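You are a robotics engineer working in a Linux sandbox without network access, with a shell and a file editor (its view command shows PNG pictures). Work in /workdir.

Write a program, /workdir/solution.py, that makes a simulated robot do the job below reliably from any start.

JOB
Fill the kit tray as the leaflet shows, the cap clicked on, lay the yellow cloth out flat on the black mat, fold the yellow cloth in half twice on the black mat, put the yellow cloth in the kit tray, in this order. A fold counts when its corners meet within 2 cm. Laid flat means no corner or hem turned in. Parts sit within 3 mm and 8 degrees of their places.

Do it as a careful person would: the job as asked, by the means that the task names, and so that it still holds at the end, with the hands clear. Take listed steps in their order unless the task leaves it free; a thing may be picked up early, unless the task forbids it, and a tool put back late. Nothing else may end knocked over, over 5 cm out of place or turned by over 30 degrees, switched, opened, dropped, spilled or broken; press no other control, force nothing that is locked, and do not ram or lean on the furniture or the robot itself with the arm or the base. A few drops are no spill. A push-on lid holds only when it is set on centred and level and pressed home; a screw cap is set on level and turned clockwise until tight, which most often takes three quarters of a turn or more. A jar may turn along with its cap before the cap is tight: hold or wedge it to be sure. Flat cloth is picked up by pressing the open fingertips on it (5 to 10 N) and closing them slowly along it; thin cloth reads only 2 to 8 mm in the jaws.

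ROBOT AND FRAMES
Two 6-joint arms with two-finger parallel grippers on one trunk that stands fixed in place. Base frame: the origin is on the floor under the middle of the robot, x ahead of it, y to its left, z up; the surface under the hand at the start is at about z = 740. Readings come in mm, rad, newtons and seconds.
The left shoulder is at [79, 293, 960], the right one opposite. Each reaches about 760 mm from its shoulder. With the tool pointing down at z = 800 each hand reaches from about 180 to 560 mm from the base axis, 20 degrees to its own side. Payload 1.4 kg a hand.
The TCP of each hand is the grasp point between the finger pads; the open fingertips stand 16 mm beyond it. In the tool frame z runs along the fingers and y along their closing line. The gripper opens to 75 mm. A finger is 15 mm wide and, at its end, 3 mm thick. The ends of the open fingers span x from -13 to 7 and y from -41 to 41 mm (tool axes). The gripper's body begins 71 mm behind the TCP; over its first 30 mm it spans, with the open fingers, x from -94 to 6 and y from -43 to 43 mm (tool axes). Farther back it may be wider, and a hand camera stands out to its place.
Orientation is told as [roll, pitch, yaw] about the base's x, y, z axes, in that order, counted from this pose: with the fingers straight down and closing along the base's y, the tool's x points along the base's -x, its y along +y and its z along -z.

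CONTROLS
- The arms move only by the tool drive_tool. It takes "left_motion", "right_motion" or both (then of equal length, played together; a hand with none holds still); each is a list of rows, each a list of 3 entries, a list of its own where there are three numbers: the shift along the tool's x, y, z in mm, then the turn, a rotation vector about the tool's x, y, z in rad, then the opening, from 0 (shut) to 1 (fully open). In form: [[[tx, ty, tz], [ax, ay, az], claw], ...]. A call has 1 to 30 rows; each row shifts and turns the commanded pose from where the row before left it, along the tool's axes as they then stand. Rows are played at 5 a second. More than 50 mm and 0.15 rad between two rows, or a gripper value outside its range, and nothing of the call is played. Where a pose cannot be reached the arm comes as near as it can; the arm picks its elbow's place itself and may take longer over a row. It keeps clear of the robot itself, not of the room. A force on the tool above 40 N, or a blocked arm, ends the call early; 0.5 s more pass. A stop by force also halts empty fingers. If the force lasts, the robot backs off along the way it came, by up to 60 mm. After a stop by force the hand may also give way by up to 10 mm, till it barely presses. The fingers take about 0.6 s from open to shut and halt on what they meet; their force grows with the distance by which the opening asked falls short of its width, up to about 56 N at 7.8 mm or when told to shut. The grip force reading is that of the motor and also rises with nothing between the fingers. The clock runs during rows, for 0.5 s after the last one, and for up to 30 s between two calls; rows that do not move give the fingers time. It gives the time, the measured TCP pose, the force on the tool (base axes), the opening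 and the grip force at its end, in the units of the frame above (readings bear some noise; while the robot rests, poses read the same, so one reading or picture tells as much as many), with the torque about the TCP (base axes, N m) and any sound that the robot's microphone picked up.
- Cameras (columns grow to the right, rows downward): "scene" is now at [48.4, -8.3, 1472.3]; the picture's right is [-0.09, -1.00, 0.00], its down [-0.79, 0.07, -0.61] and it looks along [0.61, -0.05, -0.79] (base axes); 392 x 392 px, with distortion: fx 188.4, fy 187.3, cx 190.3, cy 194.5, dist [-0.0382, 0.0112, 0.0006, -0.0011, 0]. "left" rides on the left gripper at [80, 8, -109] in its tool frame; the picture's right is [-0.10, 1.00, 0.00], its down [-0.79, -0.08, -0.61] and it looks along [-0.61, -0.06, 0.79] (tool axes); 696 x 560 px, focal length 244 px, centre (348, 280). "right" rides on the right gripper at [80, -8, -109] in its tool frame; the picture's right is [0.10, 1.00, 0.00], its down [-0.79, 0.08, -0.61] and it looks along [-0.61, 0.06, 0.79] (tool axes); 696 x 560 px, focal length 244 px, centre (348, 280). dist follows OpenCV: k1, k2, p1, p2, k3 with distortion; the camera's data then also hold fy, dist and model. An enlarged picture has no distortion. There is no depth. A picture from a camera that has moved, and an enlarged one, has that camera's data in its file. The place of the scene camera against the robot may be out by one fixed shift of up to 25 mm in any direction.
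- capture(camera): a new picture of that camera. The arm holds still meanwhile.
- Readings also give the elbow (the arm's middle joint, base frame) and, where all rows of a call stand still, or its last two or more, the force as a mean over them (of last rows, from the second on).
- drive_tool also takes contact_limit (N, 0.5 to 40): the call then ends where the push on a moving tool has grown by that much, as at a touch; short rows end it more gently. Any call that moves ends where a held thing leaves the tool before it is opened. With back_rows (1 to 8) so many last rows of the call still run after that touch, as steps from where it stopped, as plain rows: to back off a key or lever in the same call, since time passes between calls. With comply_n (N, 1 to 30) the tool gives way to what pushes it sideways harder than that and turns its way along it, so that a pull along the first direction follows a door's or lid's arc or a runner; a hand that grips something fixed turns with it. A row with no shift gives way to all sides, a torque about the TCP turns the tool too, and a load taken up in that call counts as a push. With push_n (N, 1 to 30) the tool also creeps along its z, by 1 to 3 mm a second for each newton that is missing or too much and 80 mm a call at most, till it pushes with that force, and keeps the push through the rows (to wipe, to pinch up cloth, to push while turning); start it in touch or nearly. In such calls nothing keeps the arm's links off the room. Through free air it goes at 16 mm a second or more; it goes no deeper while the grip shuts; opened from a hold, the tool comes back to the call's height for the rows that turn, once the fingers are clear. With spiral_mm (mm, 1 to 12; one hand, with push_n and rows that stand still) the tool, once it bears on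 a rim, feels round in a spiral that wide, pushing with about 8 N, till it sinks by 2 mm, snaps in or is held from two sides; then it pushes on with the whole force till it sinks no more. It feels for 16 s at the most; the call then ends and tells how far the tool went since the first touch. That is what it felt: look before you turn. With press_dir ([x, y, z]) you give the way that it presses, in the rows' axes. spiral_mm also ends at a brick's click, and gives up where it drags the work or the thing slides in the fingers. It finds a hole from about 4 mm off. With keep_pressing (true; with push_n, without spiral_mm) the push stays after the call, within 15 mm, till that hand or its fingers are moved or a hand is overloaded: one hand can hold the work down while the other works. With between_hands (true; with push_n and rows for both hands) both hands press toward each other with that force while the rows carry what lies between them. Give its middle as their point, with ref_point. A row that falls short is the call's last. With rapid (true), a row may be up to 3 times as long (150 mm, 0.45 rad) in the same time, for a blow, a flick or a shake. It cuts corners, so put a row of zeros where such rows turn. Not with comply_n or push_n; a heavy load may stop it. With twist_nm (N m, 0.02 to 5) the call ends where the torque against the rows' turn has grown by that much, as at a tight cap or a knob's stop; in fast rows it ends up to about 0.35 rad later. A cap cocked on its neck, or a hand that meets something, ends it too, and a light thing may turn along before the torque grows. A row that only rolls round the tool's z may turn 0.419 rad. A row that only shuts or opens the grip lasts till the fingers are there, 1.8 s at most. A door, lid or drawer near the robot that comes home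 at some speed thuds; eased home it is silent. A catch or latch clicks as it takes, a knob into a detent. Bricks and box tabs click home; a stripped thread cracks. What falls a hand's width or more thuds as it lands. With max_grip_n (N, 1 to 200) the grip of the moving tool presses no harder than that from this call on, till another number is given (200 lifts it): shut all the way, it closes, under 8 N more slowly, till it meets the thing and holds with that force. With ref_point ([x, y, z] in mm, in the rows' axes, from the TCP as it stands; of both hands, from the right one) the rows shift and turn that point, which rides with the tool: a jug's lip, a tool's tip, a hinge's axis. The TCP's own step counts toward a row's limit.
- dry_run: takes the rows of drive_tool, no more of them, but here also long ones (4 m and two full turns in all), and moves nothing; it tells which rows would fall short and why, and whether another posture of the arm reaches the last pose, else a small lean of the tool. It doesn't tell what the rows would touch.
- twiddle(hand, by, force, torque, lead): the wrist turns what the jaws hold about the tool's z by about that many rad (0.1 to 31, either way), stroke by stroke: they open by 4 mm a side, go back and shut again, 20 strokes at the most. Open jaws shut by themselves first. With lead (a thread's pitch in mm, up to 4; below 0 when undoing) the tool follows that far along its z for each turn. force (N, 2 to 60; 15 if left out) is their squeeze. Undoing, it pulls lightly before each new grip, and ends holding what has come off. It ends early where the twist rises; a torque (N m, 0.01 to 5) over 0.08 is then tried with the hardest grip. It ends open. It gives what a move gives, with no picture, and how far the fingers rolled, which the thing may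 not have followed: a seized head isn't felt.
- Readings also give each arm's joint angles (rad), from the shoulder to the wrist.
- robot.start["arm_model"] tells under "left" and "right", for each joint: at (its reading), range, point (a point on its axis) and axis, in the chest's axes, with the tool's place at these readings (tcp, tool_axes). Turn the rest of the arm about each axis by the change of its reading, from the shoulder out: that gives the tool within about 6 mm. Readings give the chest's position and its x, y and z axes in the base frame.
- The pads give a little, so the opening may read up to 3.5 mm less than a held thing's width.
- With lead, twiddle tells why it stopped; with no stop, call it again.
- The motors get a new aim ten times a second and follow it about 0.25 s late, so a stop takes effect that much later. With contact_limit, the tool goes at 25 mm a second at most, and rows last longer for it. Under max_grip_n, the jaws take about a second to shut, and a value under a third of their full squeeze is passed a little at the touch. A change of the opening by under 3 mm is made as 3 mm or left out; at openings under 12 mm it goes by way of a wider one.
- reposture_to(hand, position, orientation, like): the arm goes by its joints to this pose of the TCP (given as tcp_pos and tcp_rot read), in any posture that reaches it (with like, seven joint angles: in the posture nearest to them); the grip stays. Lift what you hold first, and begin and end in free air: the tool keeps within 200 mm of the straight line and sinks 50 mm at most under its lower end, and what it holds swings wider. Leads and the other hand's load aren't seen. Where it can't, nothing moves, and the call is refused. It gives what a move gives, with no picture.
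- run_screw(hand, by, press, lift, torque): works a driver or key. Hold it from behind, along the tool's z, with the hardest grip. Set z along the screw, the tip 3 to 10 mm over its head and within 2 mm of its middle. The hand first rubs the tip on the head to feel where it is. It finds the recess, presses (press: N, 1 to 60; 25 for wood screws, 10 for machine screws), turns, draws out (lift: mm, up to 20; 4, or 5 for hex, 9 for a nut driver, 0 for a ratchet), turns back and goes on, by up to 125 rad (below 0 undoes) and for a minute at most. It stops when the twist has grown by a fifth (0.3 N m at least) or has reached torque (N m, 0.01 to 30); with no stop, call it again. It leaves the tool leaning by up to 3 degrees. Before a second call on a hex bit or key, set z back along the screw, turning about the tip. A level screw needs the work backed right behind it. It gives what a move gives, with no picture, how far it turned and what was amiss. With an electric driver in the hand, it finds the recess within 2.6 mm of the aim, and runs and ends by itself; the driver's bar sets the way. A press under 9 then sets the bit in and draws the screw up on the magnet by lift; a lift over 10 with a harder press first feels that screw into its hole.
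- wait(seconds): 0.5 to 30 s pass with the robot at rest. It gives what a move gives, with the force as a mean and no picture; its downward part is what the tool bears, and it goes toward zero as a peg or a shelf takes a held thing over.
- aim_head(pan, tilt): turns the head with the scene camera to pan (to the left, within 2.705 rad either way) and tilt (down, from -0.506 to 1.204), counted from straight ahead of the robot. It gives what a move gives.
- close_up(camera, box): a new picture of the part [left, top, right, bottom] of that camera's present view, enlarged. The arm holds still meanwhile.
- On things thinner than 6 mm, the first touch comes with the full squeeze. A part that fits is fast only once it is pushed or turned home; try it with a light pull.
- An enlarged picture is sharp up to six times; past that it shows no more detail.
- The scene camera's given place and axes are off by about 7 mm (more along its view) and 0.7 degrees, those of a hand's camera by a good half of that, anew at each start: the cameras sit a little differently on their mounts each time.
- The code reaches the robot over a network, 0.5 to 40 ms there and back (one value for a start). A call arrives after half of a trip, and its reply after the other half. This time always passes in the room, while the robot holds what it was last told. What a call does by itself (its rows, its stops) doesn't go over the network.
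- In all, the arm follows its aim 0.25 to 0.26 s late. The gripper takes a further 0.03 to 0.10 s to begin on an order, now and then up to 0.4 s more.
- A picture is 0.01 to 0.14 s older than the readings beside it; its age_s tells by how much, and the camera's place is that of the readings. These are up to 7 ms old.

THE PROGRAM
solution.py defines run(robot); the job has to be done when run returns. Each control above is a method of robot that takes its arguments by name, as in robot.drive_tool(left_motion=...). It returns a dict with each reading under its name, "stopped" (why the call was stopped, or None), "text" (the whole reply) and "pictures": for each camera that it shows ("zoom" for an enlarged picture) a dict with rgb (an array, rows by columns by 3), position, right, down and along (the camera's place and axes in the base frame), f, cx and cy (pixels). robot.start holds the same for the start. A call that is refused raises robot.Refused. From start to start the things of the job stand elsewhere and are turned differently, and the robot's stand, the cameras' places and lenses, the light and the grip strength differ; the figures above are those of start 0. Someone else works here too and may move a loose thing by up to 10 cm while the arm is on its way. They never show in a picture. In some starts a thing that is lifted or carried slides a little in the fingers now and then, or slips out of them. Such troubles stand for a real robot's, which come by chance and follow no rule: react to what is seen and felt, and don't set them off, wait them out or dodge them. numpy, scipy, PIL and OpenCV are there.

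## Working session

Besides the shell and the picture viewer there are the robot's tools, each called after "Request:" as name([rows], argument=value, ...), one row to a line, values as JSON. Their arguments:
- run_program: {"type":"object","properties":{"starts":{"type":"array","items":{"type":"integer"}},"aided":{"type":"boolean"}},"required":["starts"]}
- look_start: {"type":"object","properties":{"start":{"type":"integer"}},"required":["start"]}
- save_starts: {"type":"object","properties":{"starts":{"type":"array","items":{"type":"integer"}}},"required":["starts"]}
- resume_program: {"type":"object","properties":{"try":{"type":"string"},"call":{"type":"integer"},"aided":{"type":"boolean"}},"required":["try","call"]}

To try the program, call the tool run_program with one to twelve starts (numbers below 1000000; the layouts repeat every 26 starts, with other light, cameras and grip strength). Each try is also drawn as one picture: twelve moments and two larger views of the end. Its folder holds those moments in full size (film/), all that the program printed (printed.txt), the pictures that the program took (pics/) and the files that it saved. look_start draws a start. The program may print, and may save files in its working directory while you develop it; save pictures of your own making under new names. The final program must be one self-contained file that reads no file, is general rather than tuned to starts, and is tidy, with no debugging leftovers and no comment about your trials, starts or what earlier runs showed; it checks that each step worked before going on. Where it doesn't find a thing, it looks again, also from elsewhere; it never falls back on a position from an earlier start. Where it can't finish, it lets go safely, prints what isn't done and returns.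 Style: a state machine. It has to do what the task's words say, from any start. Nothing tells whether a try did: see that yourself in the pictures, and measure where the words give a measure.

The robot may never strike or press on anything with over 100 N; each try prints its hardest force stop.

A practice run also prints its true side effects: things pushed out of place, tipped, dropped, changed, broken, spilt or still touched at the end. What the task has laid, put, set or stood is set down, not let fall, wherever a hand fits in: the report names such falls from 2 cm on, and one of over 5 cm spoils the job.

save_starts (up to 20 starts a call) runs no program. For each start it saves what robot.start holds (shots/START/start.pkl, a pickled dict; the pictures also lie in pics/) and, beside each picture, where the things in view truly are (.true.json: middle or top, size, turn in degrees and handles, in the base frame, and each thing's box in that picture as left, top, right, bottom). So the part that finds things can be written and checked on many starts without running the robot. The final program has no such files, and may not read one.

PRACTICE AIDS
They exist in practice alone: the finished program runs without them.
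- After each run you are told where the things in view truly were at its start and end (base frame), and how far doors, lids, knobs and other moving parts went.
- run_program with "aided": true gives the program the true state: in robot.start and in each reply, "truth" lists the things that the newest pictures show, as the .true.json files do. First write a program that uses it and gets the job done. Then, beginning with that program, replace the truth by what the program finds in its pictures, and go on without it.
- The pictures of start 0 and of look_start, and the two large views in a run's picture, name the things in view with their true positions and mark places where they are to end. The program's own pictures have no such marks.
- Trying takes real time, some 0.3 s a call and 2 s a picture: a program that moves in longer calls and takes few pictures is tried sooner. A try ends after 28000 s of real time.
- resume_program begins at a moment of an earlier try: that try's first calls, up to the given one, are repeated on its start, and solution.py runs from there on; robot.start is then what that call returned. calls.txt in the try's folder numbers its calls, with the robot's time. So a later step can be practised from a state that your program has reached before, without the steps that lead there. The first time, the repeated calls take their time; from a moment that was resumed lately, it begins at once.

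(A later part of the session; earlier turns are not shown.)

```bash
cd /workdir; tail -22 runs/179_start234/calls.txt | cut -c1-230; echo; tail -8 runs/179_start234/log.txt | cut -c1-200; sed -n 1,125p src/30_rig.py
```

```text
523 704.9 s capture
524 706.2 s drive_tool
525 707.0 s drive_tool
526 707.7 s drive_tool
527 708.5 s drive_tool
528 709.2 s drive_tool
529 710.4 s drive_tool
530 711.7 s drive_tool
531 711.8 s capture
532 713.3 s drive_tool
533 713.4 s capture
534 720.2 s drive_tool
535 721.7 s drive_tool
536 721.8 s close_up
537 721.8 s close_up
538 722.4 s close_up
539 722.4 s close_up
540 722.5 s close_up
541 723.3 s drive_tool
542 723.3 s close_up
543 723.4 s close_up
544 723.5 s capture

STATE survey 713.3 58 1065
   stands spray 959 4416 0
   stands brush 515 2215 0
   stands tube 925 3621 0
STATE inspect 721.7 59 1077
  truth [[173, 136, 7], [174, 143, 8], [170, 141, 10], [170, 136, 5]] top 22.0 open 0.27 pairs [4, 5, 7, 7, 7, 9]
#6 call 544 area 16586 sides [124. 125. 123. 131.] diag [177. 179.] nicks [0.6 1.2 1.2 0.3] bulge 2.6
   bed [[81.0, 41.0], [-38.0, 76.0], [-74.0, -43.0], [42.0, -84.0]] [85. 85.]

# ---------------------------------------------------------------- both arms and the cameras

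class Rig:
    """Moves the arms to true poses and takes pictures whose camera poses are true."""

    def __init__(self, robot):
        self.robot = robot
        self.arms = [Arm(name, robot.start) for name in HANDS]
        self.left, self.right = self.arms
        self.reply, self.snaps = robot.start, 0
        self.mat = None
        self.scene = robot.start["pictures"]["scene"]
        self.scene_error = np.zeros(6)
        self.obstacles = {}
        self.variety, self.chance = 0.0, np.random.default_rng(0)

    def varied(self, costs):
        """Costs with some chance in them after a failure, so that the next attempt goes another way."""
        return costs + self.variety * self.chance.random(np.shape(costs))

    def other(self, arm):
        return self.right if arm is self.left else self.left

    def heard(self, reply):
        self.reply = reply
        self.snaps += "snap" in reply["text"] or "click" in reply["text"]
        for arm in self.arms:
            arm.update(reply)
        return reply

    def play(self, paths, claws=None, **options):
        """Drive along paths of joint readings of equal length; True if the call ran to its end."""
        count = len(next(iter(paths.values())))
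        for first in range(0, count, 30):
            motions = {}
            for arm, path in paths.items():
                claw = np.broadcast_to((claws or {}).get(arm, arm.claw), count)
                motions[arm.name + "_motion"] = [arm.row_to(*row) for row in list(zip(path, claw))[first:first + 30]]
            reply = self.heard(self.robot.drive_tool(**motions, **options))
            short = "out of reach" in reply["text"]
            if reply["stopped"] or short or "push_n" in options or "comply_n" in options:
                for arm in paths:
                    arm.rest_here()
            if short:
                self.sync(*paths)
            if reply["stopped"] or short:
                return False
        return True

    def sync(self, *arms):
        """In free air, give the robot an absolute aim so that its commanded pose is known again."""
        for arm in arms:
            if arm.in_step:
                continue
            position, axes = arm.chain(arm.aim)[:2]
            angles = Rotation.from_matrix(axes @ TOOL_DOWN).as_euler("xyz")
            like = np.zeros(7)
            like[arm.joints] = arm.aim
            try:
                self.heard(self.robot.reposture_to(hand=arm.name, position=position.tolist(),
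                                                   orientation=angles.tolist(), like=like.tolist()))
            except self.robot.Refused:
                continue
            arm.command, arm.lead, arm.in_step = (position, axes), np.zeros(6), not self.reply["stopped"]

    @staticmethod
    def joint_path(arm, poses):
        path = []
        for pose in poses:
            q = arm.reach(pose, -0.02)
            if q is None:
                raise Trouble(f"the {arm.name} hand cannot reach {np.round(pose[0])}")
            path.append(q)
        return path

    def move(self, goals, step=20.0, claws=None, **options):
        """Move hands in straight lines through their lists of poses, in step with each other."""
        poses = {arm: [] for arm in goals}
        starts = {arm: arm.goal for arm in goals}
        for ends in zip(*goals.values()):
            twists = {arm: twist_between(starts[arm], end) for arm, end in zip(goals, ends)}
            count = max(max(norm(t[:3]) / step, norm(t[3:]) / min(0.105, step / 150)) for t in twists.values())
            count = max(int(np.ceil(count)), 1)
            for arm, end in zip(goals, ends):
                poses[arm] += [shifted(starts[arm], twists[arm] * (i + 1) / count) for i in range(count)]
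                starts[arm] = end
        return self.play({arm: self.joint_path(arm, poses[arm]) for arm in goals}, claws, **options)

    def line(self, arm, *poses, step=20.0, claw=None, **options):
        return self.move({arm: poses}, step, None if claw is None else {arm: claw}, **options)

    def shift(self, arm, offset, **options):
        position, axes = arm.goal
        return self.line(arm, (position + offset, axes), **options)

    def grip(self, claws, rows=4, **options):
        return self.play({arm: [arm.aim] * rows for arm in claws}, claws, **options)

    def settle(self, *arms, within=2.0):
        """Lead the joints on until friction no longer keeps the hands off their aims."""
        for _ in range(4):
            off = [arm for arm in arms if norm(arm.pose[0] - arm.goal[0]) > within]
            for arm in off:
                arm.lead = arm.lead + np.clip(arm.aim - arm.q, -0.02, 0.02)
            if not off or not self.play({arm: [arm.aim] for arm in off}):
                return

    def swing_path(self, arm, start, end, step):
        """A path by the joints that sinks no lower than the line between its ends."""
        heights = [arm.true_chain(q)[0][2] for q in (start, end)]
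        for count in itertools.count(1):
            path = [start + (end - start) * i / count for i in range(count + 1)]
            poses = [arm.chain(q)[:2] for q in path]
            twists = np.array([twist_between(a, b) for a, b in zip(poses, poses[1:])])
            if norm(twists[:, :3]).max() < step and norm(twists[:, 3:]).max() < 0.105:
                break
        for i in range(1, count):
            position, axes = arm.true_chain(path[i])[:2]
            lack = heights[0] + (heights[1] - heights[0]) * i / count - position[2]
            raised = arm.reach((position + UP * lack, axes), -0.02) if lack > 0 else None
            path[i] = path[i] if raised is None else raised
        return path[1:]

    @staticmethod
```

```bash
cd /workdir; grep -n "def is_at" -A4 src/40_tray.py; awk '/STATE quarter/{f=1} f' runs/179_start243/log.txt | cut -c1-200 | head -70
```

```text
29:    def is_at(self, other):
30-        return norm(self.xy - other.xy) < 20 and abs(wrap(self.yaw - other.yaw)) < 0.15
31-
32-    def obstacles(self):
33-        boxes = {"bed": ([0, -31], [90, 89], self.RIM), "foam": ([0, 92], [95, 33], self.RIM),
STATE quarter 654.2 55 992
   pin [69. 39.] [-0.1  1. ] 46.0
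    pinned near [-3, 5, 2] [-6, -1, 1] far [2, 8, 1] [4, 7, 2] tip [40, -104, 7] max 259
MARK pinned call + 491
   slip gap 2.6 right cost 0.21 [0.7 1.1] [0.7 0.9] floor -3.0
    slip near [1, 10, 10] [-1, 7, 10] far [2, 8, 1] [4, 7, 2] tip [27, -25, 7] max 255
   far [-0.8  5.2]
MARK slip call + 503
    down near [-12, 9, 15] [-5, 10, 18] far [6, 4, 1] [8, 2, 2] tip [-24, -26, 10] max 24
    out near [6, 4, 6] [2, 11, 13] far [7, 4, 1] [8, 2, 2] tip [3, -31, 57] max 15
    pat near [6, 6, 8] [3, 13, 7] far [8, 5, 1] [9, 4, 2] tip [-9, -1, 3] max 11
    patted near [5, 3, 3] [2, 9, 7] far [6, 3, 1] [7, 1, 2] tip [-14, -10, 32] max 10
STATE pack 702.7 56 1106
  truth [[117, 135, 1], [115, 136, 2], [117, 134, 3], [123, 132, 7]] top 15.0 open 0.27 pairs [2, 2, 3, 7, 9, 10]
#8 call 526 area 16901 sides [131. 122. 130. 126.] diag [178. 182.] nicks [3.7 0.3 0.2 3. ] bulge 3.2
   shove None (np.float64(0.66), array([20., 63.]), -0.5, ['right'])
   unmoved 0 367
STATE pack 736.6 66 1157
  truth [[107, 99, 1], [106, 101, 2], [107, 98, 3], [110, 93, 7]] top 15.0 open 0.27 pairs [2, 2, 3, 7, 9, 10]
#9 call 542 area 16921 sides [131. 122. 128. 127.] diag [177. 182.] nicks [3.4 0.1 0.5 1.4] bulge 3.6
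MARK pad call + 542
   pin [73. 39.] [0.1 1. ] 46.0
   unmoved 0 10
TROUBLE a finger stuck on the mat
STATE survey 782.1 67 1236
   stands spray 1119 5223 0
   stands brush 598 2647 0
   stands tube 1131 4326 0
STATE pack 782.9 67 1239
  truth [[107, 100, 1], [106, 102, 2], [107, 99, 3], [110, 94, 8]] top 14.0 open 0.27 pairs [2, 2, 3, 8, 10, 11]
#10 call 572 area 16919 sides [131. 122. 128. 128.] diag [178. 181.] nicks [3.6 0.3 0.5 1.6] bulge 3.3
MARK pad call + 572
   pin [72. 39.] [0.1 1. ] 46.0
   unmoved 0 0
TROUBLE a finger stuck on the mat
STATE survey 840.5 68 1313
   stands spray 1126 5223 0
   stands brush 601 2647 0
   stands tube 1128 4326 0
STATE pack 841.2 68 1315
  truth [[98, 138, 1], [97, 140, 2], [98, 138, 3], [103, 133, 8]] top 14.0 open 0.27 pairs [2, 2, 2, 9, 10, 11]
#11 call 616 area 16745 sides [131. 123. 128. 123.] diag [179. 178.] nicks [3.4 0.3 0.2 1.2] bulge 2.9
STATE turn_tray 842.1 68 1317
   stand [(np.float64(1.04), array([511., 189.]), -1.35), (np.float64(0.91), array([511., 189.]), -0.9), (np.float64(1.01), array([511., 189.]), -0.45), (np.float64(0.64), array([511., 189.]), 0.0), (
STATE place_tray 842.1 215 1472
   tray seen [-2.6  0.8] 0.76
   wall 0.0 [11.  -8.2  0.9]
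TROUBLE the tray did not follow the hand
STATE survey 895.2 215 1499
   stands spray 1121 5157 0
   stands brush 580 2547 0
   stands tube 1128 4189 0
STATE place_tray 895.9 215 1500
   tray seen [-2.8  0.8] 0.76
   wall 0.0 [12.4 -8.7  0.1]
TROUBLE the tray did not follow the hand
STATE survey 918.9 216 1514
   stands spray 1138 5088 0
   stands brush 600 2602 0
   stands tube 1146 4212 0
STATE place_tray 919.7 216 1515
   tray seen [-3.   0.7] 0.78
   wall 0.0 [10.3 -8.3 -1.4]
TROUBLE the tray did not follow the hand
STATE survey 942.8 216 1528
   stands spray 1160 5105 0
   stands brush 617 2615 0
   stands tube 1154 4210 0
STATE place_tray 943.5 216 1530
   tray seen [-2.7  1.2] 0.76
```

```bash
cd /workdir; grep -n "^class Drag" -A95 src/59_parts.py
```

```text
299:class Drag:
300-    """A way for an arm to slide the tray to a target, holding it by a wall of its bed."""
301-
302-    WALLS = ([([x, y], np.pi / 2) for x in (-92.5, 92.5) for y in (-95, -65, -35, -5)]
303-             + [([x, -122.5], 0.0) for x in (-60, -20, 20, 60)])
304-    OPENING = 30.0
305-
306-    def __init__(self, rig, bench, target):
307-        self.rig, self.target, self.cost, tray = rig, target, np.inf, bench.tray
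308-        self.trays = [Tray(tray.xy + (target.xy - tray.xy) * share, tray.yaw + wrap(target.yaw - tray.yaw) * share)
309-                      for share in np.linspace(0, 1, 6)]
310-        index, turns, tilts = grid(range(len(self.WALLS)), [0, np.pi], np.arange(-8, 9) * 0.1)
311-        spots, along = (np.array(values)[index] for values in zip(*self.WALLS))
312-        axes = np.array([hand_axes(tray.yaw + along + turns, tilts) for tray in self.trays])
313-        positions = tcp_for(np.array([at(tray.world(spots), 13) for tray in self.trays]), axes)
314-        loose = [part.name for part in PARTS if not part.name in rig.obstacles or (np.abs(tray.local(rig.obstacles[part.name][0].xy)) > Tray.HALF).any()]
315-        clear = np.minimum(rig.clearance(positions[0], axes[0], ["bed", "near rim", "far rim", "end rim"] + loose, skim=10, gap=self.OPENING),
316-                           rig.clearance(positions[-1], axes[-1], [*tray.obstacles(), *(part.name for part in PARTS)], skim=10, gap=self.OPENING))
317-        for arm in rig.arms:
318-            room = np.minimum(*(arm.rough_joints(positions - axes[..., 2] * back, axes)[1].min(0) for back in (-8, 60)))
319-            cost = np.where((room > 0.1) & (clear > 8), 0.5 * tilts ** 2 + 0.08 / np.maximum(room, 0.01) + 3 / np.maximum(clear, 1), np.inf)
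320-            cost += np.maximum(45 - norm(tray.world(spots)[:, None] - bench.cloth).min(1), 0) / 30
321-            if cost.min() < self.cost:
322-                self.cost, self.arm = cost.min(), arm
323-                self.poses = list(zip(positions[:, cost.argmin()], axes[:, cost.argmin()]))
324-
325-    def sweeps(self, part, xy):
326-        """Whether the tray or the hand would come near the part if it stood at these places."""
327-        balls = Arm.hand_balls(self.OPENING)
328-        centres = np.vstack([position + balls[:, :3] @ axes.T for position, axes in self.poses])
329-        beyond = np.stack(np.broadcast_arrays(norm(xy[..., None, :] - centres[:, :2]) - part.radius, centres[:, 2] - TABLE_Z - part.height), -1)
330-        by_hand = (norm(np.maximum(beyond, 0)) - np.tile(balls[:, 3], len(self.poses))).min(-1)
331-        by_tray = np.min([norm(np.maximum(np.abs(tray.local(xy)) - Tray.HALF, 0)) for tray in self.trays], 0) - part.radius
332-        return np.minimum(by_hand, by_tray) < 22
333-
334-    def run(self):
335-        """True if the hand got hold of the wall and slid it all the way."""
336-        rig, arm = self.rig, self.arm
337-        position, axes = self.poses[0]
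338-        rig.park(rig.other(arm))
339-        rig.swing({arm: rig.joint_path(arm, [(position - axes[:, 2] * 60, axes)])[0]}, claws={arm: self.OPENING / FULL_GAP})
340-        view = rig.hand_zoom(arm, self.trays[0].foam_corners())
341-        seen, _, share = self.trays[0].fitted(view, 12, 3)
342-        offset = seen.world(self.trays[0].local(position)) - position[:2]
343-        log('   tray seen', offset.round(1), round(share, 2)); SNAP(view)
344-        if norm(offset) > 15 and share > 0.35:
345-            return False
346-        rig.line(arm, (position, axes), step=8)
347-        rig.settle(arm, within=3)
348-        rig.grip({arm: 0}, 7, max_grip_n=45)
349-        log('   wall', arm.gap, (arm.pose[0] - position).round(1))
350-        done = 2 < arm.gap < 9 and rig.line(arm, *self.poses[1:], step=8)
351-        arm.relax()
352-        rig.grip({arm: self.OPENING / FULL_GAP}, max_grip_n=200)
353-        rig.shift(arm, -arm.goal[1][:, 2] * 60, step=12)
354-        return done
```

```bash
cd /workdir; cat dev/*.py | grep -n "def SNAP" -A8 | head -30; ls runs/179_start243 | head -60; ls runs/179_start243/pics | tail -5; grep -v '^ ' runs/179_start243/log.txt | head -20 | cut -c1-200; grep -E "tray|wall" runs/179_start243/log.txt | head -12 | cut -c1-200; tail -20 runs/179_start243/printed.txt | cut -c1-200
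```

```text
729:def SNAP2(v, name):
730-    im = v.rgb[..., ::-1].astype(np.uint8).copy(); G['k'] = G.get('k', 0) + 1
731-    cv2.imwrite(f"f{G['k']:02d}_{name}.png", im)
732-def FLAPS(arm, inward):
733-    C = CLOTH(show=False)
734-    if C is None: return
735-    L = (C[:, :2] - G['job'].cloth.touch(arm)) @ np.c_[inward, left_of(inward)]; L = L[np.argsort(L[:, 0])[:2]]
736-    log('      true flaps', L[np.argsort(-L[:, 1])].round().tolist())
737-def HUNG(plan):
--
876:def SNAP(v, name=''):
877-    G['n'] = G.get('n', 0) + 1; cv2.imwrite(f"s{G['n']:02d}_{name}.png", v.rgb[..., ::-1].astype(np.uint8)); pickle.dump(vdump(v), open(f"v{G['n']:02d}.pkl", 'wb'))
878-def TRUTH(part):
879-    T = G['x'].robot.close_up(camera=G['arm'].name, box=[0, 0, 696, 560])['truth']; t = thing(T, NAMES[part.name]); b = thing(T, 'kit tray', 'top') or G.get('b'); G['b'] = b
880-    if not (t and b): return log('      no truth')
881-    tr = Tray(b['top'][:2], np.radians(b['yaw'] + 90)); tr = Tray(tr.world([0, 31]), tr.yaw)
882-    ref = tr.hole(part.name) if part is not CAP else np.array(thing(T, 'screen spray')['centre'][:2])
883-    d = np.r_[t['centre'][:2] - ref, t['centre'][2] - 740 - part.height / 2]
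884-    log('      true', (t['centre'][:2] - ref).round(1), t['centre'][2] - 740 - part.height / 2, t.get('tilt'), b['top'][:2], b['yaw'])
calls.txt
d01.pkl
d02.pkl
d03.pkl
d04.pkl
d05.pkl
d06.pkl
d07.pkl
d08.pkl
d09.pkl
d10.pkl
d11.pkl
d12.pkl
d13.pkl
d14.pkl
d15.pkl
d16.pkl
d17.pkl
f01_flaps_left.png
f02_flaps_right.png
f03_far.png
film
film.png
log.txt
mark_pad.pkl
mark_pinned.pkl
mark_slip.pkl
pics
printed.txt
s01_flatten0.33.png
s02_flatten0.33.png
s03_flatten0.72.png
s04_flatten0.76.png
s05_flatten0.97.png
s06_flatten0.99.png
s07_flatten1.0.png
s08_pack0.27.png
s09_pack0.27.png
s10_pack0.27.png
s11_pack0.27.png
s12_pack0.27.png
s13_pack0.27.png
s14_pack0.27.png
s15_pack0.27.png
s16_pack0.27.png
s17_flatten0.27.png
solution.py
spy.txt
state.pkl
899_zoom.png
900_zoom.json
900_zoom.png
901_scene.json
901_scene.png
STATE calibrate 0.0 0 0
STATE survey 63.1 5 77
STATE fill 63.9 6 83
spray insert left tilt 0.7 [613. 279. 744.]
STATE survey 96.7 7 121
STATE fill 102.2 8 132
cap insert left tilt 0.5 [612. 280. 810.]
STATE survey 166.8 10 207
STATE fill 171.3 10 213
relay 1.1583497190313268 0.7639138918867026
brush set_down right tilt 0.6 [526. -32. 740.]
STATE survey 198.8 12 238
STATE fill 204.8 13 247
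brush insert left tilt 0.5 [554. 279. 744.]
STATE survey 243.0 14 285
STATE fill 247.5 14 289
relay 1.1711164216423875 0.750820458179645
tube set_down right tilt 0.3 [426. -82. 740.]
STATE survey 273.3 17 312
STATE fill 278.3 18 319
STATE turn_tray 842.1 68 1317
STATE place_tray 842.1 215 1472
   tray seen [-2.6  0.8] 0.76
   wall 0.0 [11.  -8.2  0.9]
TROUBLE the tray did not follow the hand
STATE place_tray 895.9 215 1500
   tray seen [-2.8  0.8] 0.76
   wall 0.0 [12.4 -8.7  0.1]
TROUBLE the tray did not follow the hand
STATE place_tray 919.7 216 1515
   tray seen [-3.   0.7] 0.78
   wall 0.0 [10.3 -8.3 -1.4]
```

View /workdir/runs/179_start243/film.png

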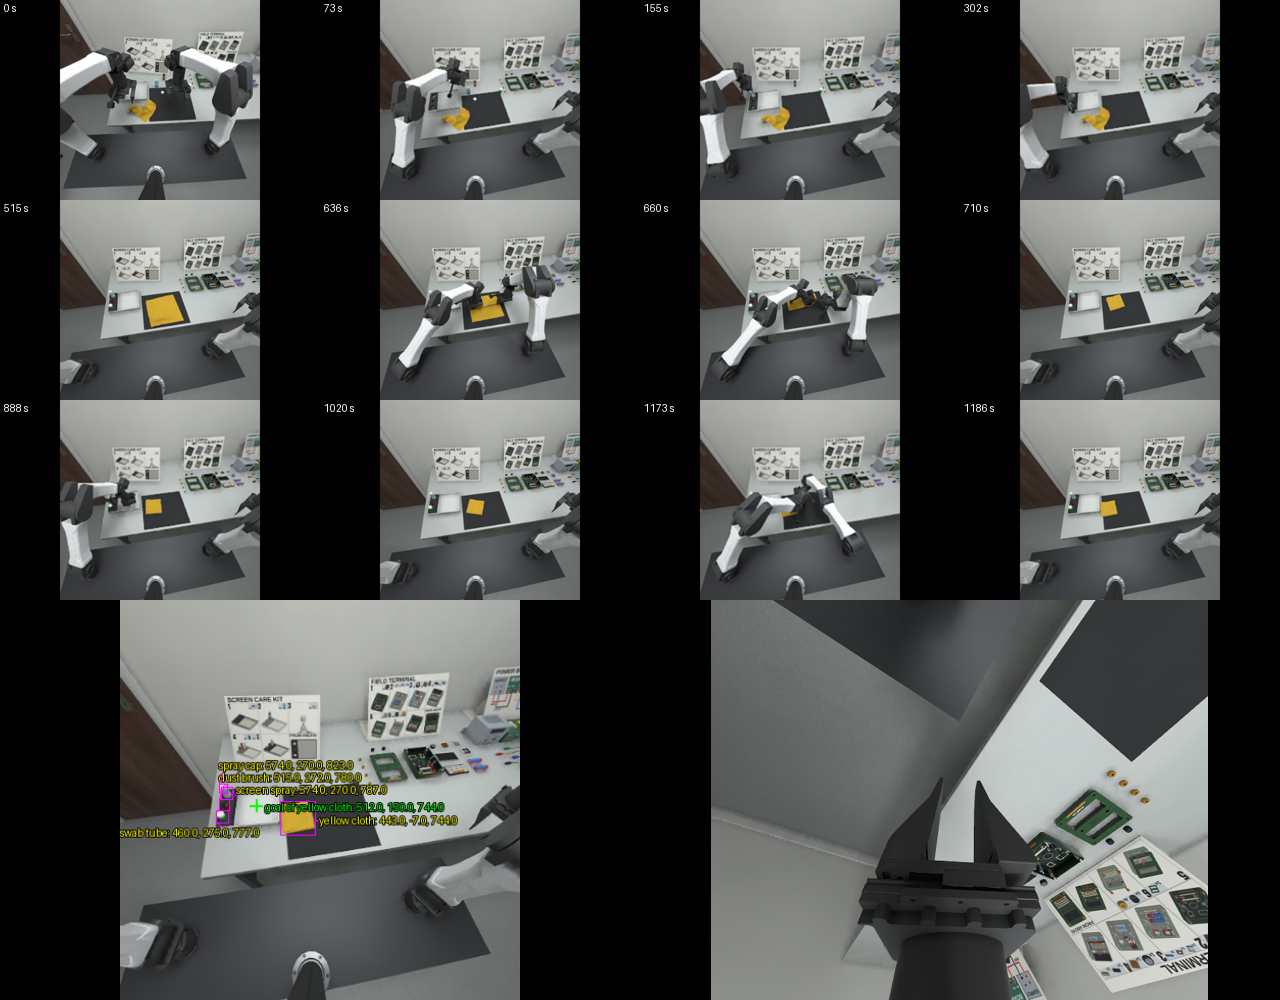

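```bash
cd /workdir; head -2 runs/179_start243/spy.txt | cut -c1-250; wc -l runs/179_start243/spy.txt; awk '$1>=552 && $1<=566' runs/179_start243/spy.txt | cut -c1-220; echo; awk '$1>=617 && $1<=634' runs/179_start243/spy.txt | cut -c1-220;  awk '/STATE turn_tray/{f=1} f' runs/179_start243/log.txt | grep -v stands | cut -c1-130 | tail -32
```

```text
1 0.8 reposture_to {'hand': 'left', 'position': [300.29966122951106, 147.5997564374717, 989.000233040646], 'orientation': [0.0019991502255906884, -0.00700027017570326, -0.0009997963931700049], 'like': [0.49485932180957487, 0.18740520465749166, 0.0, 1
2 1.5 reposture_to {'hand': 'right', 'position': [311.9001295649493, -117.80006955550378, 965.4002290236043], 'orientation': [0.008999490383529332, -0.0029996387277908543, 0.0020010936868718777], 'like': [0.5493407926897823, 0.2824616406361687, 0.0, 
852 runs/179_start243/spy.txt
552 762.6 drive_tool {'right_motion': 2, 'contact_limit': 16} stopped in row 1 (right hand): the force on the tool changed by as much as was asked; the commanded pose now lies on the row's line, as far along as the tool 
553 763.3 drive_tool {'right_motion': 1}  stops so far: 2, the hardest at 40 N [[497.8, -170.2, 752.5], 28.1, [-5.5, 1.4, 0.9]]
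554 765.1 drive_tool {'right_motion': 2, 'contact_limit': 16} stopped in row 2 (right hand): the force on the tool changed by as much as was asked; the commanded pose now lies on the row's line, as far along as the tool 
555 765.9 drive_tool {'right_motion': 1}  stops so far: 2, the hardest at 40 N [[498.9, -170.5, 753.0], 28.4, [9.7, -1.3, -2.0]]
556 767.3 drive_tool {'right_motion': 2, 'contact_limit': 16} stopped in row 1 (right hand): the force on the tool changed by as much as was asked; the commanded pose now lies on the row's line, as far along as the tool 
557 768.1 drive_tool {'right_motion': 1}  stops so far: 2, the hardest at 40 N [[499.8, -170.4, 753.5], 28.4, [7.1, -1.8, -2.2]]
558 769.8 drive_tool {'right_motion': 2, 'contact_limit': 16} stopped in row 2 (right hand): the force on the tool changed by as much as was asked; the commanded pose now lies on the row's line, as far along as the tool 
559 770.5 drive_tool {'right_motion': 1}  stops so far: 2, the hardest at 40 N [[501.4, -170.4, 753.9], 28.4, [1.2, -0.3, -1.8]]
560 772.6 drive_tool {'right_motion': 2, 'contact_limit': 16} stopped in row 2 (right hand): the force on the tool changed by as much as was asked; the commanded pose now lies on the row's line, as far along as the tool 
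561 773.4 drive_tool {'right_motion': 1}  stops so far: 2, the hardest at 40 N [[500.5, -170.1, 754.7], 28.4, [-3.4, 0.7, 0.5]]
562 774.1 reposture_to {'hand': 'right', 'position': [500.4995986741483, -170.09958494115756, 754.7001191208482], 'orientation': [0.9639968694572014, -0.341001607209521, 0.35099557392803926], 'like': [0.00996940823243397
563 780.8 drive_tool {'left_motion': 30, 'right_motion': 30}  stops so far: 2, the hardest at 40 N [[212.9, 511.1, 936.0], 46.2, [2.4, 3.6, 0.9], [151.6, -504.0, 1009.3], 28.4, [1.3, -2.1, 0.8]]
564 782.1 drive_tool {'left_motion': 4, 'right_motion': 4}  stops so far: 2, the hardest at 40 N [[137.9, 496.6, 951.7], 46.2, [1.4, 3.8, 0.9], [151.5, -504.0, 1009.3], 28.4, [1.3, -2.4, 2.0]]
565 782.9 drive_tool {'left_motion': 1, 'right_motion': 1}  stops so far: 2, the hardest at 40 N [[137.2, 496.8, 951.6], 46.2, [0.1, 1.8, 0.6], [151.5, -504.0, 1009.2], 28.4, [1.1, -2.4, 1.1]]
566 None close_up {'camera': 'scene', 'box': [69, 168, 135, 233]}   []

617 873.0 drive_tool {'right_motion': 1}  stops so far: 2, the hardest at 40 N [[149.9, -501.9, 1006.5], 28.4, [0.8, -1.0, 0.3]]
618 878.8 drive_tool {'left_motion': 26}  stops so far: 2, the hardest at 40 N [[453.5, 162.0, 849.7], 30.4, [-6.9, 2.9, 0.1]]
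619 None close_up {'camera': 'left', 'box': [105, 0, 696, 476]}   []
620 881.0 drive_tool {'left_motion': 8}  stops so far: 2, the hardest at 40 N [[464.5, 146.3, 794.1], 30.4, [-2.7, 0.8, 1.4]]
621 881.7 drive_tool {'left_motion': 1}  stops so far: 2, the hardest at 40 N [[464.5, 153.7, 788.8], 30.4, [-7.0, 1.3, 1.4]]
622 882.4 drive_tool {'left_motion': 1}  stops so far: 2, the hardest at 40 N [[465.8, 158.9, 784.5], 30.4, [-5.7, 2.9, 1.1]]
623 883.2 drive_tool {'left_motion': 1}  stops so far: 2, the hardest at 40 N [[463.7, 164.0, 778.4], 30.4, [0.8, -0.4, 0.2]]
624 884.0 drive_tool {'left_motion': 1}  stops so far: 2, the hardest at 40 N [[461.0, 166.6, 773.3], 30.0, [-5.0, 1.9, 3.1]]
625 886.5 drive_tool {'left_motion': 7, 'max_grip_n': 45}  stops so far: 2, the hardest at 40 N [[454.7, 170.8, 768.9], 0.0, [-0.3, -0.7, 1.1]]
626 887.8 drive_tool {'left_motion': 4, 'max_grip_n': 200}  stops so far: 2, the hardest at 40 N [[475.4, 142.9, 796.3], 30.0, [3.3, -0.8, -0.8]]
627 889.3 drive_tool {'left_motion': 5}  stops so far: 2, the hardest at 40 N [[463.1, 159.2, 858.2], 30.0, [-0.9, -0.2, -2.7]]
628 895.2 drive_tool {'left_motion': 26, 'right_motion': 26}  stops so far: 2, the hardest at 40 N [[141.2, 495.9, 948.8], 30.0, [0.5, 5.3, 1.7], [151.8, -503.6, 1006.8], 28.4, [-0.5, 2.6, -2.9]]
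629 895.9 drive_tool {'left_motion': 1, 'right_motion': 1}  stops so far: 2, the hardest at 40 N [[140.5, 495.7, 948.6], 30.0, [0.3, 2.1, 0.2], [151.8, -503.6, 1006.8], 28.4, [-1.7, 1.2, -1.5]]
630 None close_up {'camera': 'scene', 'box': [69, 168, 135, 233]}   []
631 None close_up {'camera': 'scene', 'box': [68, 95, 287, 315]}   []
632 None close_up {'camera': 'scene', 'box': [65, 163, 131, 229]}   []
633 896.8 drive_tool {'right_motion': 1}  stops so far: 2, the hardest at 40 N [[151.8, -503.6, 1006.8], 28.4, [-1.3, 1.2, -2.1]]
634 902.6 drive_tool {'left_motion': 26}  stops so far: 2, the hardest at 40 N [[449.7, 161.9, 847.8], 30.0, [-5.7, 1.7, 0.2]]
   shove None (np.float64(0.54), array([20., 63.]), -0.25, ['right'])
   unmoved 0 357
STATE pack 1014.0 225 1595
  truth [[102, 105, 1], [101, 107, 2], [102, 104, 3], [104, 98, 8]] top 14.0 open 0.27 pairs [2, 2, 3, 8, 10, 11]
#13 call 714 area 16802 sides [130. 123. 128. 126.] diag [179. 180.] nicks [4.4 0.2 0.2 0.8] bulge 3.0
MARK pad call + 714
   pin [73. 39.] [0.1 1. ] 46.0
   unmoved 0 0
TROUBLE a finger stuck on the mat
STATE survey 1064.2 226 1637
STATE pack 1064.9 226 1639
  truth [[102, 105, 1], [101, 107, 2], [102, 104, 3], [104, 98, 8]] top 14.0 open 0.27 pairs [2, 2, 3, 8, 10, 11]
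#14 call 752 area 16812 sides [130. 123. 128. 125.] diag [179. 179.] nicks [4.4 0.3 0.2 0.5] bulge 2.6
MARK pad call + 752
   pin [73. 39.] [0.1 1. ] 46.0
   unmoved 0 0
TROUBLE a finger stuck on the mat
STATE survey 1111.5 227 1674
STATE pack 1112.3 227 1676
  truth [[102, 105, 1], [101, 107, 2], [102, 104, 3], [104, 98, 8]] top 14.0 open 0.27 pairs [2, 2, 3, 8, 10, 11]
#15 call 790 area 16808 sides [130. 123. 128. 125.] diag [179. 179.] nicks [4.2 0.3 0.2 0.4] bulge 2.9
MARK pad call + 790
   pin [73. 39.] [0.1 1. ] 46.0
   unmoved 0 0
TROUBLE a finger stuck on the mat
STATE survey 1183.1 228 1766
STATE pack 1183.9 228 1768
  truth [[79, 189, 1], [77, 190, 2], [78, 189, 3], [83, 185, 8]] top 13.0 open 0.27 pairs [2, 2, 2, 8, 9, 10]
#16 call 848 area 16533 sides [131. 123. 128. 121.] diag [178. 178.] nicks [3.4 0.1 0.1 0.4] bulge 2.7
STATE flatten 1184.7 228 1769
  truth [[79, 189, 1], [77, 190, 2], [78, 189, 3], [83, 185, 8]] top 13.0 open 0.27 pairs [2, 2, 2, 8, 9, 10]
#17 call 852 area 16635 sides [131. 124. 128. 121.] diag [178. 178.] nicks [3.3 0.2 0.2 0.3] bulge 3.4
```

```bash
cd /workdir; awk '$1>=543 && $1<=552' runs/179_start243/spy.txt | sed 's/stops so far: [0-9]*, the hardest at [0-9]* N//' | cut -c1-520; echo; awk '$1>=520 && $1<=542 && /left_motion/' runs/179_start243/spy.txt | sed 's/stops so far: [0-9]*, the hardest at [0-9]* N//' | cut -c1-220; grep -n "def rest_here" -B22 -A22 src/20_arm.py; grep -n "def park" -A32 src/30_rig.py
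```

```text
543 749.4 drive_tool {'left_motion': 30}   [[481.9, 9.3, 848.5], 46.2, [-6.8, 5.8, 0.8]]
544 750.7 drive_tool {'left_motion': 4}   [[417.9, -102.1, 823.6], 46.2, [-4.4, 5.9, 1.2]]
545 None close_up {'camera': 'scene', 'box': [155, 176, 220, 242]}   []
546 751.7 drive_tool {'left_motion': 2}   [[418.2, -103.4, 788.1], 46.2, [-0.8, -0.1, 1.9]]
547 752.8 drive_tool {'left_motion': 3}   [[418.8, -105.6, 769.9], 46.2, [-0.4, 0.3, 2.2]]
548 753.9 drive_tool {'left_motion': 3}   [[417.4, -105.6, 764.9], 46.2, [-3.1, 3.4, 10.1]]
549 758.7 drive_tool {'right_motion': 21}   [[501.7, -168.9, 776.1], 28.4, [-10.0, 5.2, -3.5]]
550 759.8 drive_tool {'right_motion': 2} stopped in row 2 (right hand): the force on the tool passed its limit at 40 N (the readings are from after the stop); the commanded pose is now the measured one  | stopped in row 2 (right hand): the force on the tool passed its limit at 40 N (the readings are from after the stop); the commanded pose is now the measured one [[506.8, -168.9, 754.9], 28.4, [11.0, -1.2, -1.7]]
551 761.1 drive_tool {'right_motion': 4}   [[496.2, -170.1, 748.1], 28.1, [0.4, 2.6, 3.5]]
552 762.6 drive_tool {'right_motion': 2, 'contact_limit': 16} stopped in row 1 (right hand): the force on the tool changed by as much as was asked; the commanded pose now lies on the row's line, as far along as the tool got  | stopped in row 1 (right hand): the force on the tool changed by as much as was asked; the commanded pose now lies on the row's line, as far along as the tool got [[501.3, -170.1, 752.4], 28.4, [2.0, -0.7, 0.0]]

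522 709.4 drive_tool {'left_motion': 30, 'right_motion': 30}   [[150.4, 501.7, 1008.2], 46.2, [1.7, 2.2, 1.1], [181.9, -515.5, 1004.9], 28.4, [2.6, -2.5, 2.5]]
523 710.3 drive_tool {'left_motion': 2, 'right_motion': 2}   [[150.4, 501.7, 1008.2], 46.2, [0.8, 1.1, 0.5], [152.4, -501.9, 1008.4], 28.4, [1.9, -3.4, 1.3]]
539 742.4 drive_tool {'left_motion': 26, 'right_motion': 26}   [[150.4, 501.4, 1008.2], 46.2, [0.2, 1.6, 0.4], [153.1, -503.8, 1008.0], 64.4, [3.3, -3.2, 2.3]]
23-        self.joints = [i for i, axis in enumerate(model["axis"]) if any(axis)]
24-        chest = np.array(start["chest position"], float)
25-        self.axis = unit(np.array(model["axis"])[self.joints])
26-        self.point = np.array(model["point"])[self.joints] + chest
27-        self.home = np.array(model["at"])[self.joints]
28-        self.limits = np.array(model["range"])[self.joints]
29-        self.rest = (np.array(model["tcp"]) + chest, Rotation.from_matrix(np.array(model["tool_axes"]).T).as_matrix())
30-        self.base = self.point[0, :2]
31-        self.measure_links()
32-        self.error = self.USUAL.copy()
33-        self.doubt = np.diag(self.SPREAD ** 2)
34-        self.sightings, self.tip_rays = [], None
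35-        self.q = self.home.copy()
36-        self.update(start)
37-        self.lens = View(start["pictures"][name])
38-        position, axes = self.reading
39-        self.mount = (axes.T @ (self.lens.position - position), axes.T @ self.lens.axes)
40-        self.friction = np.array([3.0, 11.0, 7.0, 5.0, 6.0, 4.0]) / 1000
41-        self.claw = self.gap / FULL_GAP
42-        self.load = np.empty((0, 4))
43-        self.rest_here()
44-
45:    def rest_here(self):
46-        """Go on from where the hand is; the robot's own commanded pose is then known only roughly."""
47-        self.aim, self.lead = self.q.copy(), np.zeros(6)
48-        self.command, self.in_step = self.reading, False
49-
50-    def relax(self):
51-        """Aim at where the joints are, so that the hand presses on nothing."""
52-        self.aim, self.lead = self.q.copy(), np.zeros(6)
53-
54-    def nudge(self, turns):
55-        """Lead the joints that are to turn a little further than before, until they slip."""
56-        senses = np.sign(turns)
57-        strain = np.maximum(senses * (self.aim + self.lead - self.q) + 0.0015, 0.6 * self.friction + 0.6 * np.abs(turns))
58-        self.aim = np.where(senses, self.q + turns, self.aim)
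59-        self.lead = np.where(senses, senses * strain - turns, self.lead)
60-
61-    def row_to(self, q, claw):
62-        """The next row for drive_tool; it leads each moving joint by as much as its friction holds it back."""
63-        moved = q - self.aim
64-        self.lead = self.lead + np.minimum(np.abs(moved) / 0.004, 1) * (self.friction * np.sign(moved) - self.lead)
65-        self.aim, self.claw = q, float(np.clip(claw, 0, 1))
66-        step = twist_between(self.command, self.chain(np.clip(q + self.lead, *self.limits.T))[:2])
67-        step = step / max(1, norm(step[:3]) / 48, norm(step[3:]) / 0.145)
181:    def park(self, *arms):
182-        """Swing the arms out to their sides, high above the bench."""
183-        for _ in range(4):
184-            try:
185-                return self.swing(dict.fromkeys(arms, np.array([-1.15, -0.1, 1.8, 1.35, 1.57, 0.0])))
186-            except Trouble:
187-                for arm in arms:
188-                    self.edge_away(arm)
189-        raise Trouble("the arms do not get clear of the work")
190-
191-    def edge_away(self, arm):
192-        """Take a hand a short way to where it has more room."""
193-        (position, axes), other = arm.goal, self.other(arm)
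194-        positions = position + 30 * np.stack(grid([-1, 0, 1], [-1, 0, 1], [0, 1]), -1)
195-        turns = np.tile(axes, (len(positions), 1, 1))
196-        gaps = ball_gap(arm.balls(positions, turns), other.balls(*other.goal)), self.clearance(positions, turns, gap=arm.gap)
197-        room = np.minimum(gaps, 60).sum(0) - 1000 * (arm.rough_joints(positions, turns)[1] < 0.05)
198-        self.line(arm, (positions[room.argmax()], axes), step=10)
199-
200-    def clearance(self, positions, axes, ignore=(), skim=0.0, gap=None, load=()):
201-        """For any number of hand poses, how far the hand keeps from the bench, the trunk and what stands about.
202-
203-        The bench counts as lower by skim. The fingertips count only if their gap is given."""
204-        hand = np.vstack([Arm.HAND if gap is None else Arm.hand_balls(gap), *load])
205-        centres = positions[..., None, :] + hand[:, :3] @ np.swapaxes(axes, -1, -2)
206-        beam = self.shelf().max(0)
207-        gaps = [centres[..., 2] - TABLE_Z + skim, norm(np.maximum(centres - beam, 0)[..., ::2]), norm(centres[..., :2]) - 90]
208-        gaps += [norm(centres[..., :2] - arm.base) - 75 for arm in self.arms]
209-        for name, (frame, half, height) in self.obstacles.items():
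210-            if name not in ignore:
211-                beyond = np.concatenate([np.abs(frame.local(centres)) - half, centres[..., 2:] - TABLE_Z - height], -1)
212-                gaps.append(norm(np.maximum(beyond, 0)))
213-        return (np.min(gaps, 0) - hand[:, 3]).min(-1)
```

```bash
cd /workdir; awk '$1==562' runs/179_start243/spy.txt | cut -c1-520; sed -n 1,22p src/20_arm.py; sed -n 68,71p src/20_arm.py; sed -n 137,180p src/30_rig.py; grep -n "def allows" -A22 src/30_rig.py; grep -c "passed its limit" runs/17[6-9]_*/spy.txt | grep -v ':0'
```

```text
562 774.1 reposture_to {'hand': 'right', 'position': [500.4995986741483, -170.09958494115756, 754.7001191208482], 'orientation': [0.9639968694572014, -0.341001607209521, 0.35099557392803926], 'like': [0.009969408232433976, 1.3176596605202728, 0.0, 0.8770082316419971, 1.1220415202297318, 0.5773182392026036, -0.6158503278932006]}  stops so far: 2, the hardest at 40 N []

# ---------------------------------------------------------------- one arm

class Arm:
    """An arm's kinematics, with the errors of its readings as they are learnt from pictures."""

    # Joint offsets, give of the joints under the hand's weight, the arm's mount, the camera's mount.
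    USUAL = np.r_[np.zeros(6), 0, 0.02, 0.03, 0.11, 0.11, 0, np.zeros(12)]
    SPREAD = np.r_[0.015, 0.015, 0.025, 0.05, 0.03, 0.07, 1e-4, 0.015, 0.02, 0.04, 0.05, 0.03,
                   20, 20, 8, 0.015, 0.02, 0.02, 5, 4, 5, 0.008, 0.008, 0.008]
    PLAY = np.r_[[0.8] * 3, [0.002] * 3]
    STIFFNESS = np.array([80, 80, 80, 20, 20, 20]) * 1000.0
    # Balls (x, y, z, radius in the tool's axes) that cover the hand behind its fingertips, and its camera.
    HAND = np.array([[-20, -20, -45, 26], [-20, 20, -45, 26], [-18, -24, -88, 30], [-18, 24, -88, 30],
                     [-68, -24, -88, 30], [-68, 24, -88, 30], [-44, 0, -130, 38], [-44, 0, -170, 38], [-44, 0, -225, 40],
                     [10, 0, -135, 16], [45, 0, -125, 16], [84, 0, -114, 21]], float)
    FINGER = np.array([[-9, 2, 10, 7], [1, 2, 10, 7], [-16, 4, -8, 9], [-1, 4, -8, 9], [-25, 6, -28, 11], [-4, 6, -28, 11],
                       [-34, 9, -50, 15], [-8, 9, -50, 15]], float)

    def __init__(self, name, start):
        model = start["arm_model"][name]
        self.name, self.side = name, 1 if name == "left" else -1
        axes, self.command = self.command[1], shifted(self.command, step)
        return [(step[:3] @ axes).tolist(), (step[3:] @ axes).tolist(), self.claw]

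    def give(self, q, force):
    def route(self, arm, end, step, gap):
        """A path by the joints on which the hand and its load keep clear of what stands about."""
        best = (-np.inf, None)
        for first, last in sorted(itertools.product((0, 50, 100, 160), repeat=2), key=sum):
            stops = [arm.aim, self.raised(arm, arm.aim, first), self.raised(arm, end, last), end]
            path = [q for a, b in zip(stops, stops[1:]) if a is not b for q in self.swing_path(arm, a, b, step)] or [end]
            dense = np.linspace([arm.aim] + path[:-1], path, 4).swapaxes(0, 1).reshape(-1, 6)
            positions, axes = map(np.array, zip(*(arm.true_chain(q)[:2] for q in dense)))
            gaps = self.clearance(positions, axes, gap=gap, load=arm.load)
            from_ends = [gaps[i] - 4 + 0.15 * norm(positions - positions[i]) for i in (0, -1)]
            spare = (gaps - np.minimum(np.min(from_ends, 0), 22)).min()
            if spare > best[0]:
                best = (spare, path)
            if spare >= 0:
                break
        return best[1]

    def in_turns(self, left, right):
        """The two arms' paths, with pauses where they would come too near each other; None if there is no way."""
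        balls = [[arm.balls(*arm.true_chain(q)[:2]) for q in path] for arm, path in zip(self.arms, (left, right))]
        gaps = np.array([[ball_gap(a, b) for b in balls[1]] for a in balls[0]])
        least = min(20.0, gaps[0, 0] - 3, gaps[-1, -1] - 3)
        ways = {(0, 0): []}
        for i, j in zip(*np.nonzero(gaps >= least)):
            before = [ways[cell] for cell in ((i - 1, j), (i, j - 1), (i - 1, j - 1)) if cell in ways]
            if before:
                ways[i, j] = min(before, key=len) + [(i, j)]
        way = ways.get((len(left) - 1, len(right) - 1))
        return way and {self.left: [left[i] for i, _ in way], self.right: [right[j] for _, j in way]}

    def swing(self, goals, step=34.0, claws=None):
        """Take hands through free air to joint readings."""
        self.sync(*goals)
        gaps = {arm: max(arm.gap, (claws or {}).get(arm, 0) * FULL_GAP) for arm in goals}
        paths = self.in_turns(*[[arm.aim] + (self.route(arm, goals[arm], step, gaps[arm]) if arm in goals else [])
                                for arm in self.arms])
        if paths is None:
            raise Trouble("the arms are in each other's way")
        if not self.play({arm: paths[arm] for arm in goals}, claws):
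            raise Trouble("an arm was stopped on its way: " + str(self.reply["stopped"]))
        for arm in goals:
            lag = np.clip(arm.aim - arm.q, -0.01, 0.01) * arm.lead / arm.friction
            arm.friction = np.clip(arm.friction + 0.15 * lag * arm.in_step, 0.001, 0.03)

215:    def allows(self, arm, positions, axes, room=0.12, clear=12.0, **options):
216-        positions = np.broadcast_to(positions, axes.shape[:-1])
217-        good = np.array(arm.rough_joints(positions, axes)[1] > room)
218-        good[good] = self.clearance(positions[good], axes[good], **options) > clear
219-        return good
220-
221-    def hand_view(self, arm, box=None):
222-        if box is None:
223-            view = View(self.robot.capture(camera=arm.name)["pictures"][arm.name])
224-        else:
225-            view = View(self.robot.close_up(camera=arm.name, box=[int(v) for v in box])["pictures"]["zoom"])
226-        view.q = arm.joints_in(view)
227-        arm.place(view)
228-        for part in arm.fingers(arm.gap):
229-            view.hide(view.hand[0] + part @ view.hand[1].T, view.f * 0.012)
230-        return view
231-
232-    def hand_zoom(self, arm, points, margin=6):
233-        """A picture of a hand's camera, enlarged round these points."""
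234-        whole = arm.lens
235-        pixels = whole.project(points, arm.camera(arm.pose))
236-        size = np.array(whole.gray.shape[::-1])
237-        half = size / 2 * np.clip(((np.ptp(pixels, axis=0) + 2 * margin) / size).max(), 1 / 6, 1)
runs/179_start243/spy.txt:2
```

```bash
cd /workdir; cat off/mk.py | head -30; cat /tmp/t5.py | head -30; grep -n "def rough_joints" -B24 -A26 src/20_arm.py; grep -h "passed its limit" runs/179_start243/spy.txt | cut -c1-60,300-500
```

```text
exec(open('/workdir/off/base.py').read())
import os
G = {}; log = print
def job_of(run, n):
    if not os.path.exists(f'/workdir/shots/{n}'): os.symlink(f'/workdir/shots/{n % 26}', f'/workdir/shots/{n}')
    job = Job.__new__(Job); job.rig, d = load_state(Fake(n), f'/workdir/runs/{run}_start{n}/state.pkl'); job.troubles, job.clearings, job.halvings, job.widest, job.towed = 0, 0, 0, 0.0, False; job.shearings = job.stalls = 0; job.begin('flatten'); job.home = job.stand = None
    B = job.bench = Bench(job.rig); job.parts, job.cloth = PartHands(job.rig, B), FoldHands(job.rig, B); B.tray = Tray(*d['tray'])
    for p in PARTS: B.put(p, B.seat(p))
    return job
def look_of(run, n, k): return pickle.load(open(f'/workdir/runs/{run}_start{n}/d{k:02d}.pkl', 'rb'))
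exec(open('/workdir/off/mk.py').read())
def unmark(run,n,name):
    class U(pickle.Unpickler):
        def persistent_load(s,k):
            if k=='robot': return Fake(n)
            if k.startswith('part'): return PARTS[int(k[4:])]
            return globals()[k]
    return U(open(f'/workdir/runs/{run}_start{n}/mark_{name}.pkl','rb')).load()
for n,ks in ((221,(7,8,9)),(226,(14,15,16))):
    job_of(178,n); job,th,_=unmark(178,n,'slip'); H=job.cloth; rig=job.rig; fold=th['plan']; ends=fold.hem.pad()[1]; bed=job.bench.tray.bed
    for k in ks:
        D=look_of(178,n,k); S=Sheet(D['outline'],heading(fold.hem.along)+(-1.25 if n==221 else -0.5))
        out=[]
        for C in (S.corners,S.frame.world(box_corners(PAD_HALF))):
            p=next(H.slip_plans(rig.right,Hem(C,*ends),PAD_BITE,(-20,14)),None)
            out.append((bool(p), p and H.plan_delivery(p,S.frame,bed), p and p.poses and H.plan_pin(p)))
        print(n,k,rig.mat.local(S.frame.xy).round(),round(S.frame.yaw,2),out,S.sides.round())
128-                return moved, np.abs(miss).max() < 0.3
129-            q = moved
130-        return q, False
131-
132-    def link_angles(self, position, tool):
133-        """The angles that the links make for any number of poses, and whether the arm is long enough."""
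134-        wrist = position + tool @ self.wrist - self.point[0]
135-        azimuth = np.arctan2(wrist[..., 1], wrist[..., 0])
136-        out = np.stack([np.cos(azimuth), np.sin(azimuth), 0 * azimuth], -1)
137-        across = np.cross(UP, out)
138-        fingers = tool[..., 2]
139-        bend = np.sum(fingers * across, -1)
140-        hand = unit(fingers - bend[..., None] * across)
141-        hinge = np.cross(across, hand)
142-        upper, fore, palm = self.lengths
143-        span = wrist - palm * hand + self.point[0] - self.point[1, 2] * UP
144-        span = np.sum((span - np.r_[self.base, 0]) * out, -1) - norm(self.point[1, :2] - self.base), span[..., 2]
145-        cosine = (span[0] ** 2 + span[1] ** 2 - upper ** 2 - fore ** 2) / (2 * upper * fore)
146-        elbow = np.arccos(np.clip(cosine, -1, 1))
147-        shoulder = np.arctan2(*span) - np.arctan2(fore * np.sin(elbow), upper + fore * np.cos(elbow))
148-        pitch = np.arctan2(np.sum(hand * out, -1), hand[..., 2]) - shoulder - elbow
149-        roll = np.arctan2(-np.sum(hinge * tool[..., 1], -1), np.sum(hinge * tool[..., 0], -1))
150-        return np.stack([azimuth, shoulder, elbow, pitch, np.arcsin(np.clip(bend, -1, 1)), roll], -1), np.abs(cosine) < 1
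151-
152:    def rough_joints(self, position, tool):
153-        """Joint readings, to a degree or so, for any number of true poses, and the room that they leave."""
154-        turn = rot(self.error[15:18])
155-        position = (position - self.point[0] - self.error[12:15]) @ turn + self.point[0]
156-        angles, within = self.link_angles(position, turn.T @ tool)
157-        q = self.home + self.senses * wrap(angles - self.home_angles) - self.error[:6]
158-        leans = np.cumsum(angles[..., 1:3], -1)
159-        out = norm(self.point[1, :2] - self.base) + np.sin(leans) @ self.lengths[:2]
160-        ahead = self.base[0] + out * np.cos(angles[..., 0]) - BEAM_FRONT
161-        above = self.point[1, 2] - self.point[0, 2] + 20 + np.cos(leans) @ self.lengths[:2]
162-        wrist_room = (np.hypot(np.maximum(ahead, 0), np.maximum(above, 0)) - 45) / 100
163-        return q, np.where(within, np.minimum(self.room(q), np.where(wrist_room < 0.2, wrist_room, np.inf)), -1.0)
164-
165-    def reach(self, pose, margin=0.06):
166-        """Joint readings that truly give this pose with room to spare, or None."""
167-        q, room = self.rough_joints(*pose)
168-        if room < margin - 0.1:
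169-            return None
170-        q, reached = self.solve(pose, np.clip(q, *self.limits.T), self.true_chain)
171-        return q if reached and self.room(q) >= margin else None
172-
173-    def room(self, q):
174-        """How far the joints are from their ends, and the elbow from being stretched."""
175-        ends = np.minimum(q - self.limits[:, 0], self.limits[:, 1] - q)
176-        return np.minimum(ends.min(-1), q[..., 2] - 0.3)
177-
178-    @property
307 352.3 drive_tool {'left_motion': 30, 'right_motion': 30}orce on the tool passed its limit at 40 N (the readings are from after the stop); the commanded pose is now the measured one [[298.7, 57.8, 816.6], 41.9, [-0.2, -0.2, 0.1], [547.8, -17.9, 896.8], 41.9,
550 759.8 drive_tool {'right_motion': 2} stopped in row 2 (rd its limit at 40 N (the readings are from after the stop); the commanded pose is now the measured one [[506.8, -168.9, 754.9], 28.4, [11.0, -1.2, -1.7]]
```

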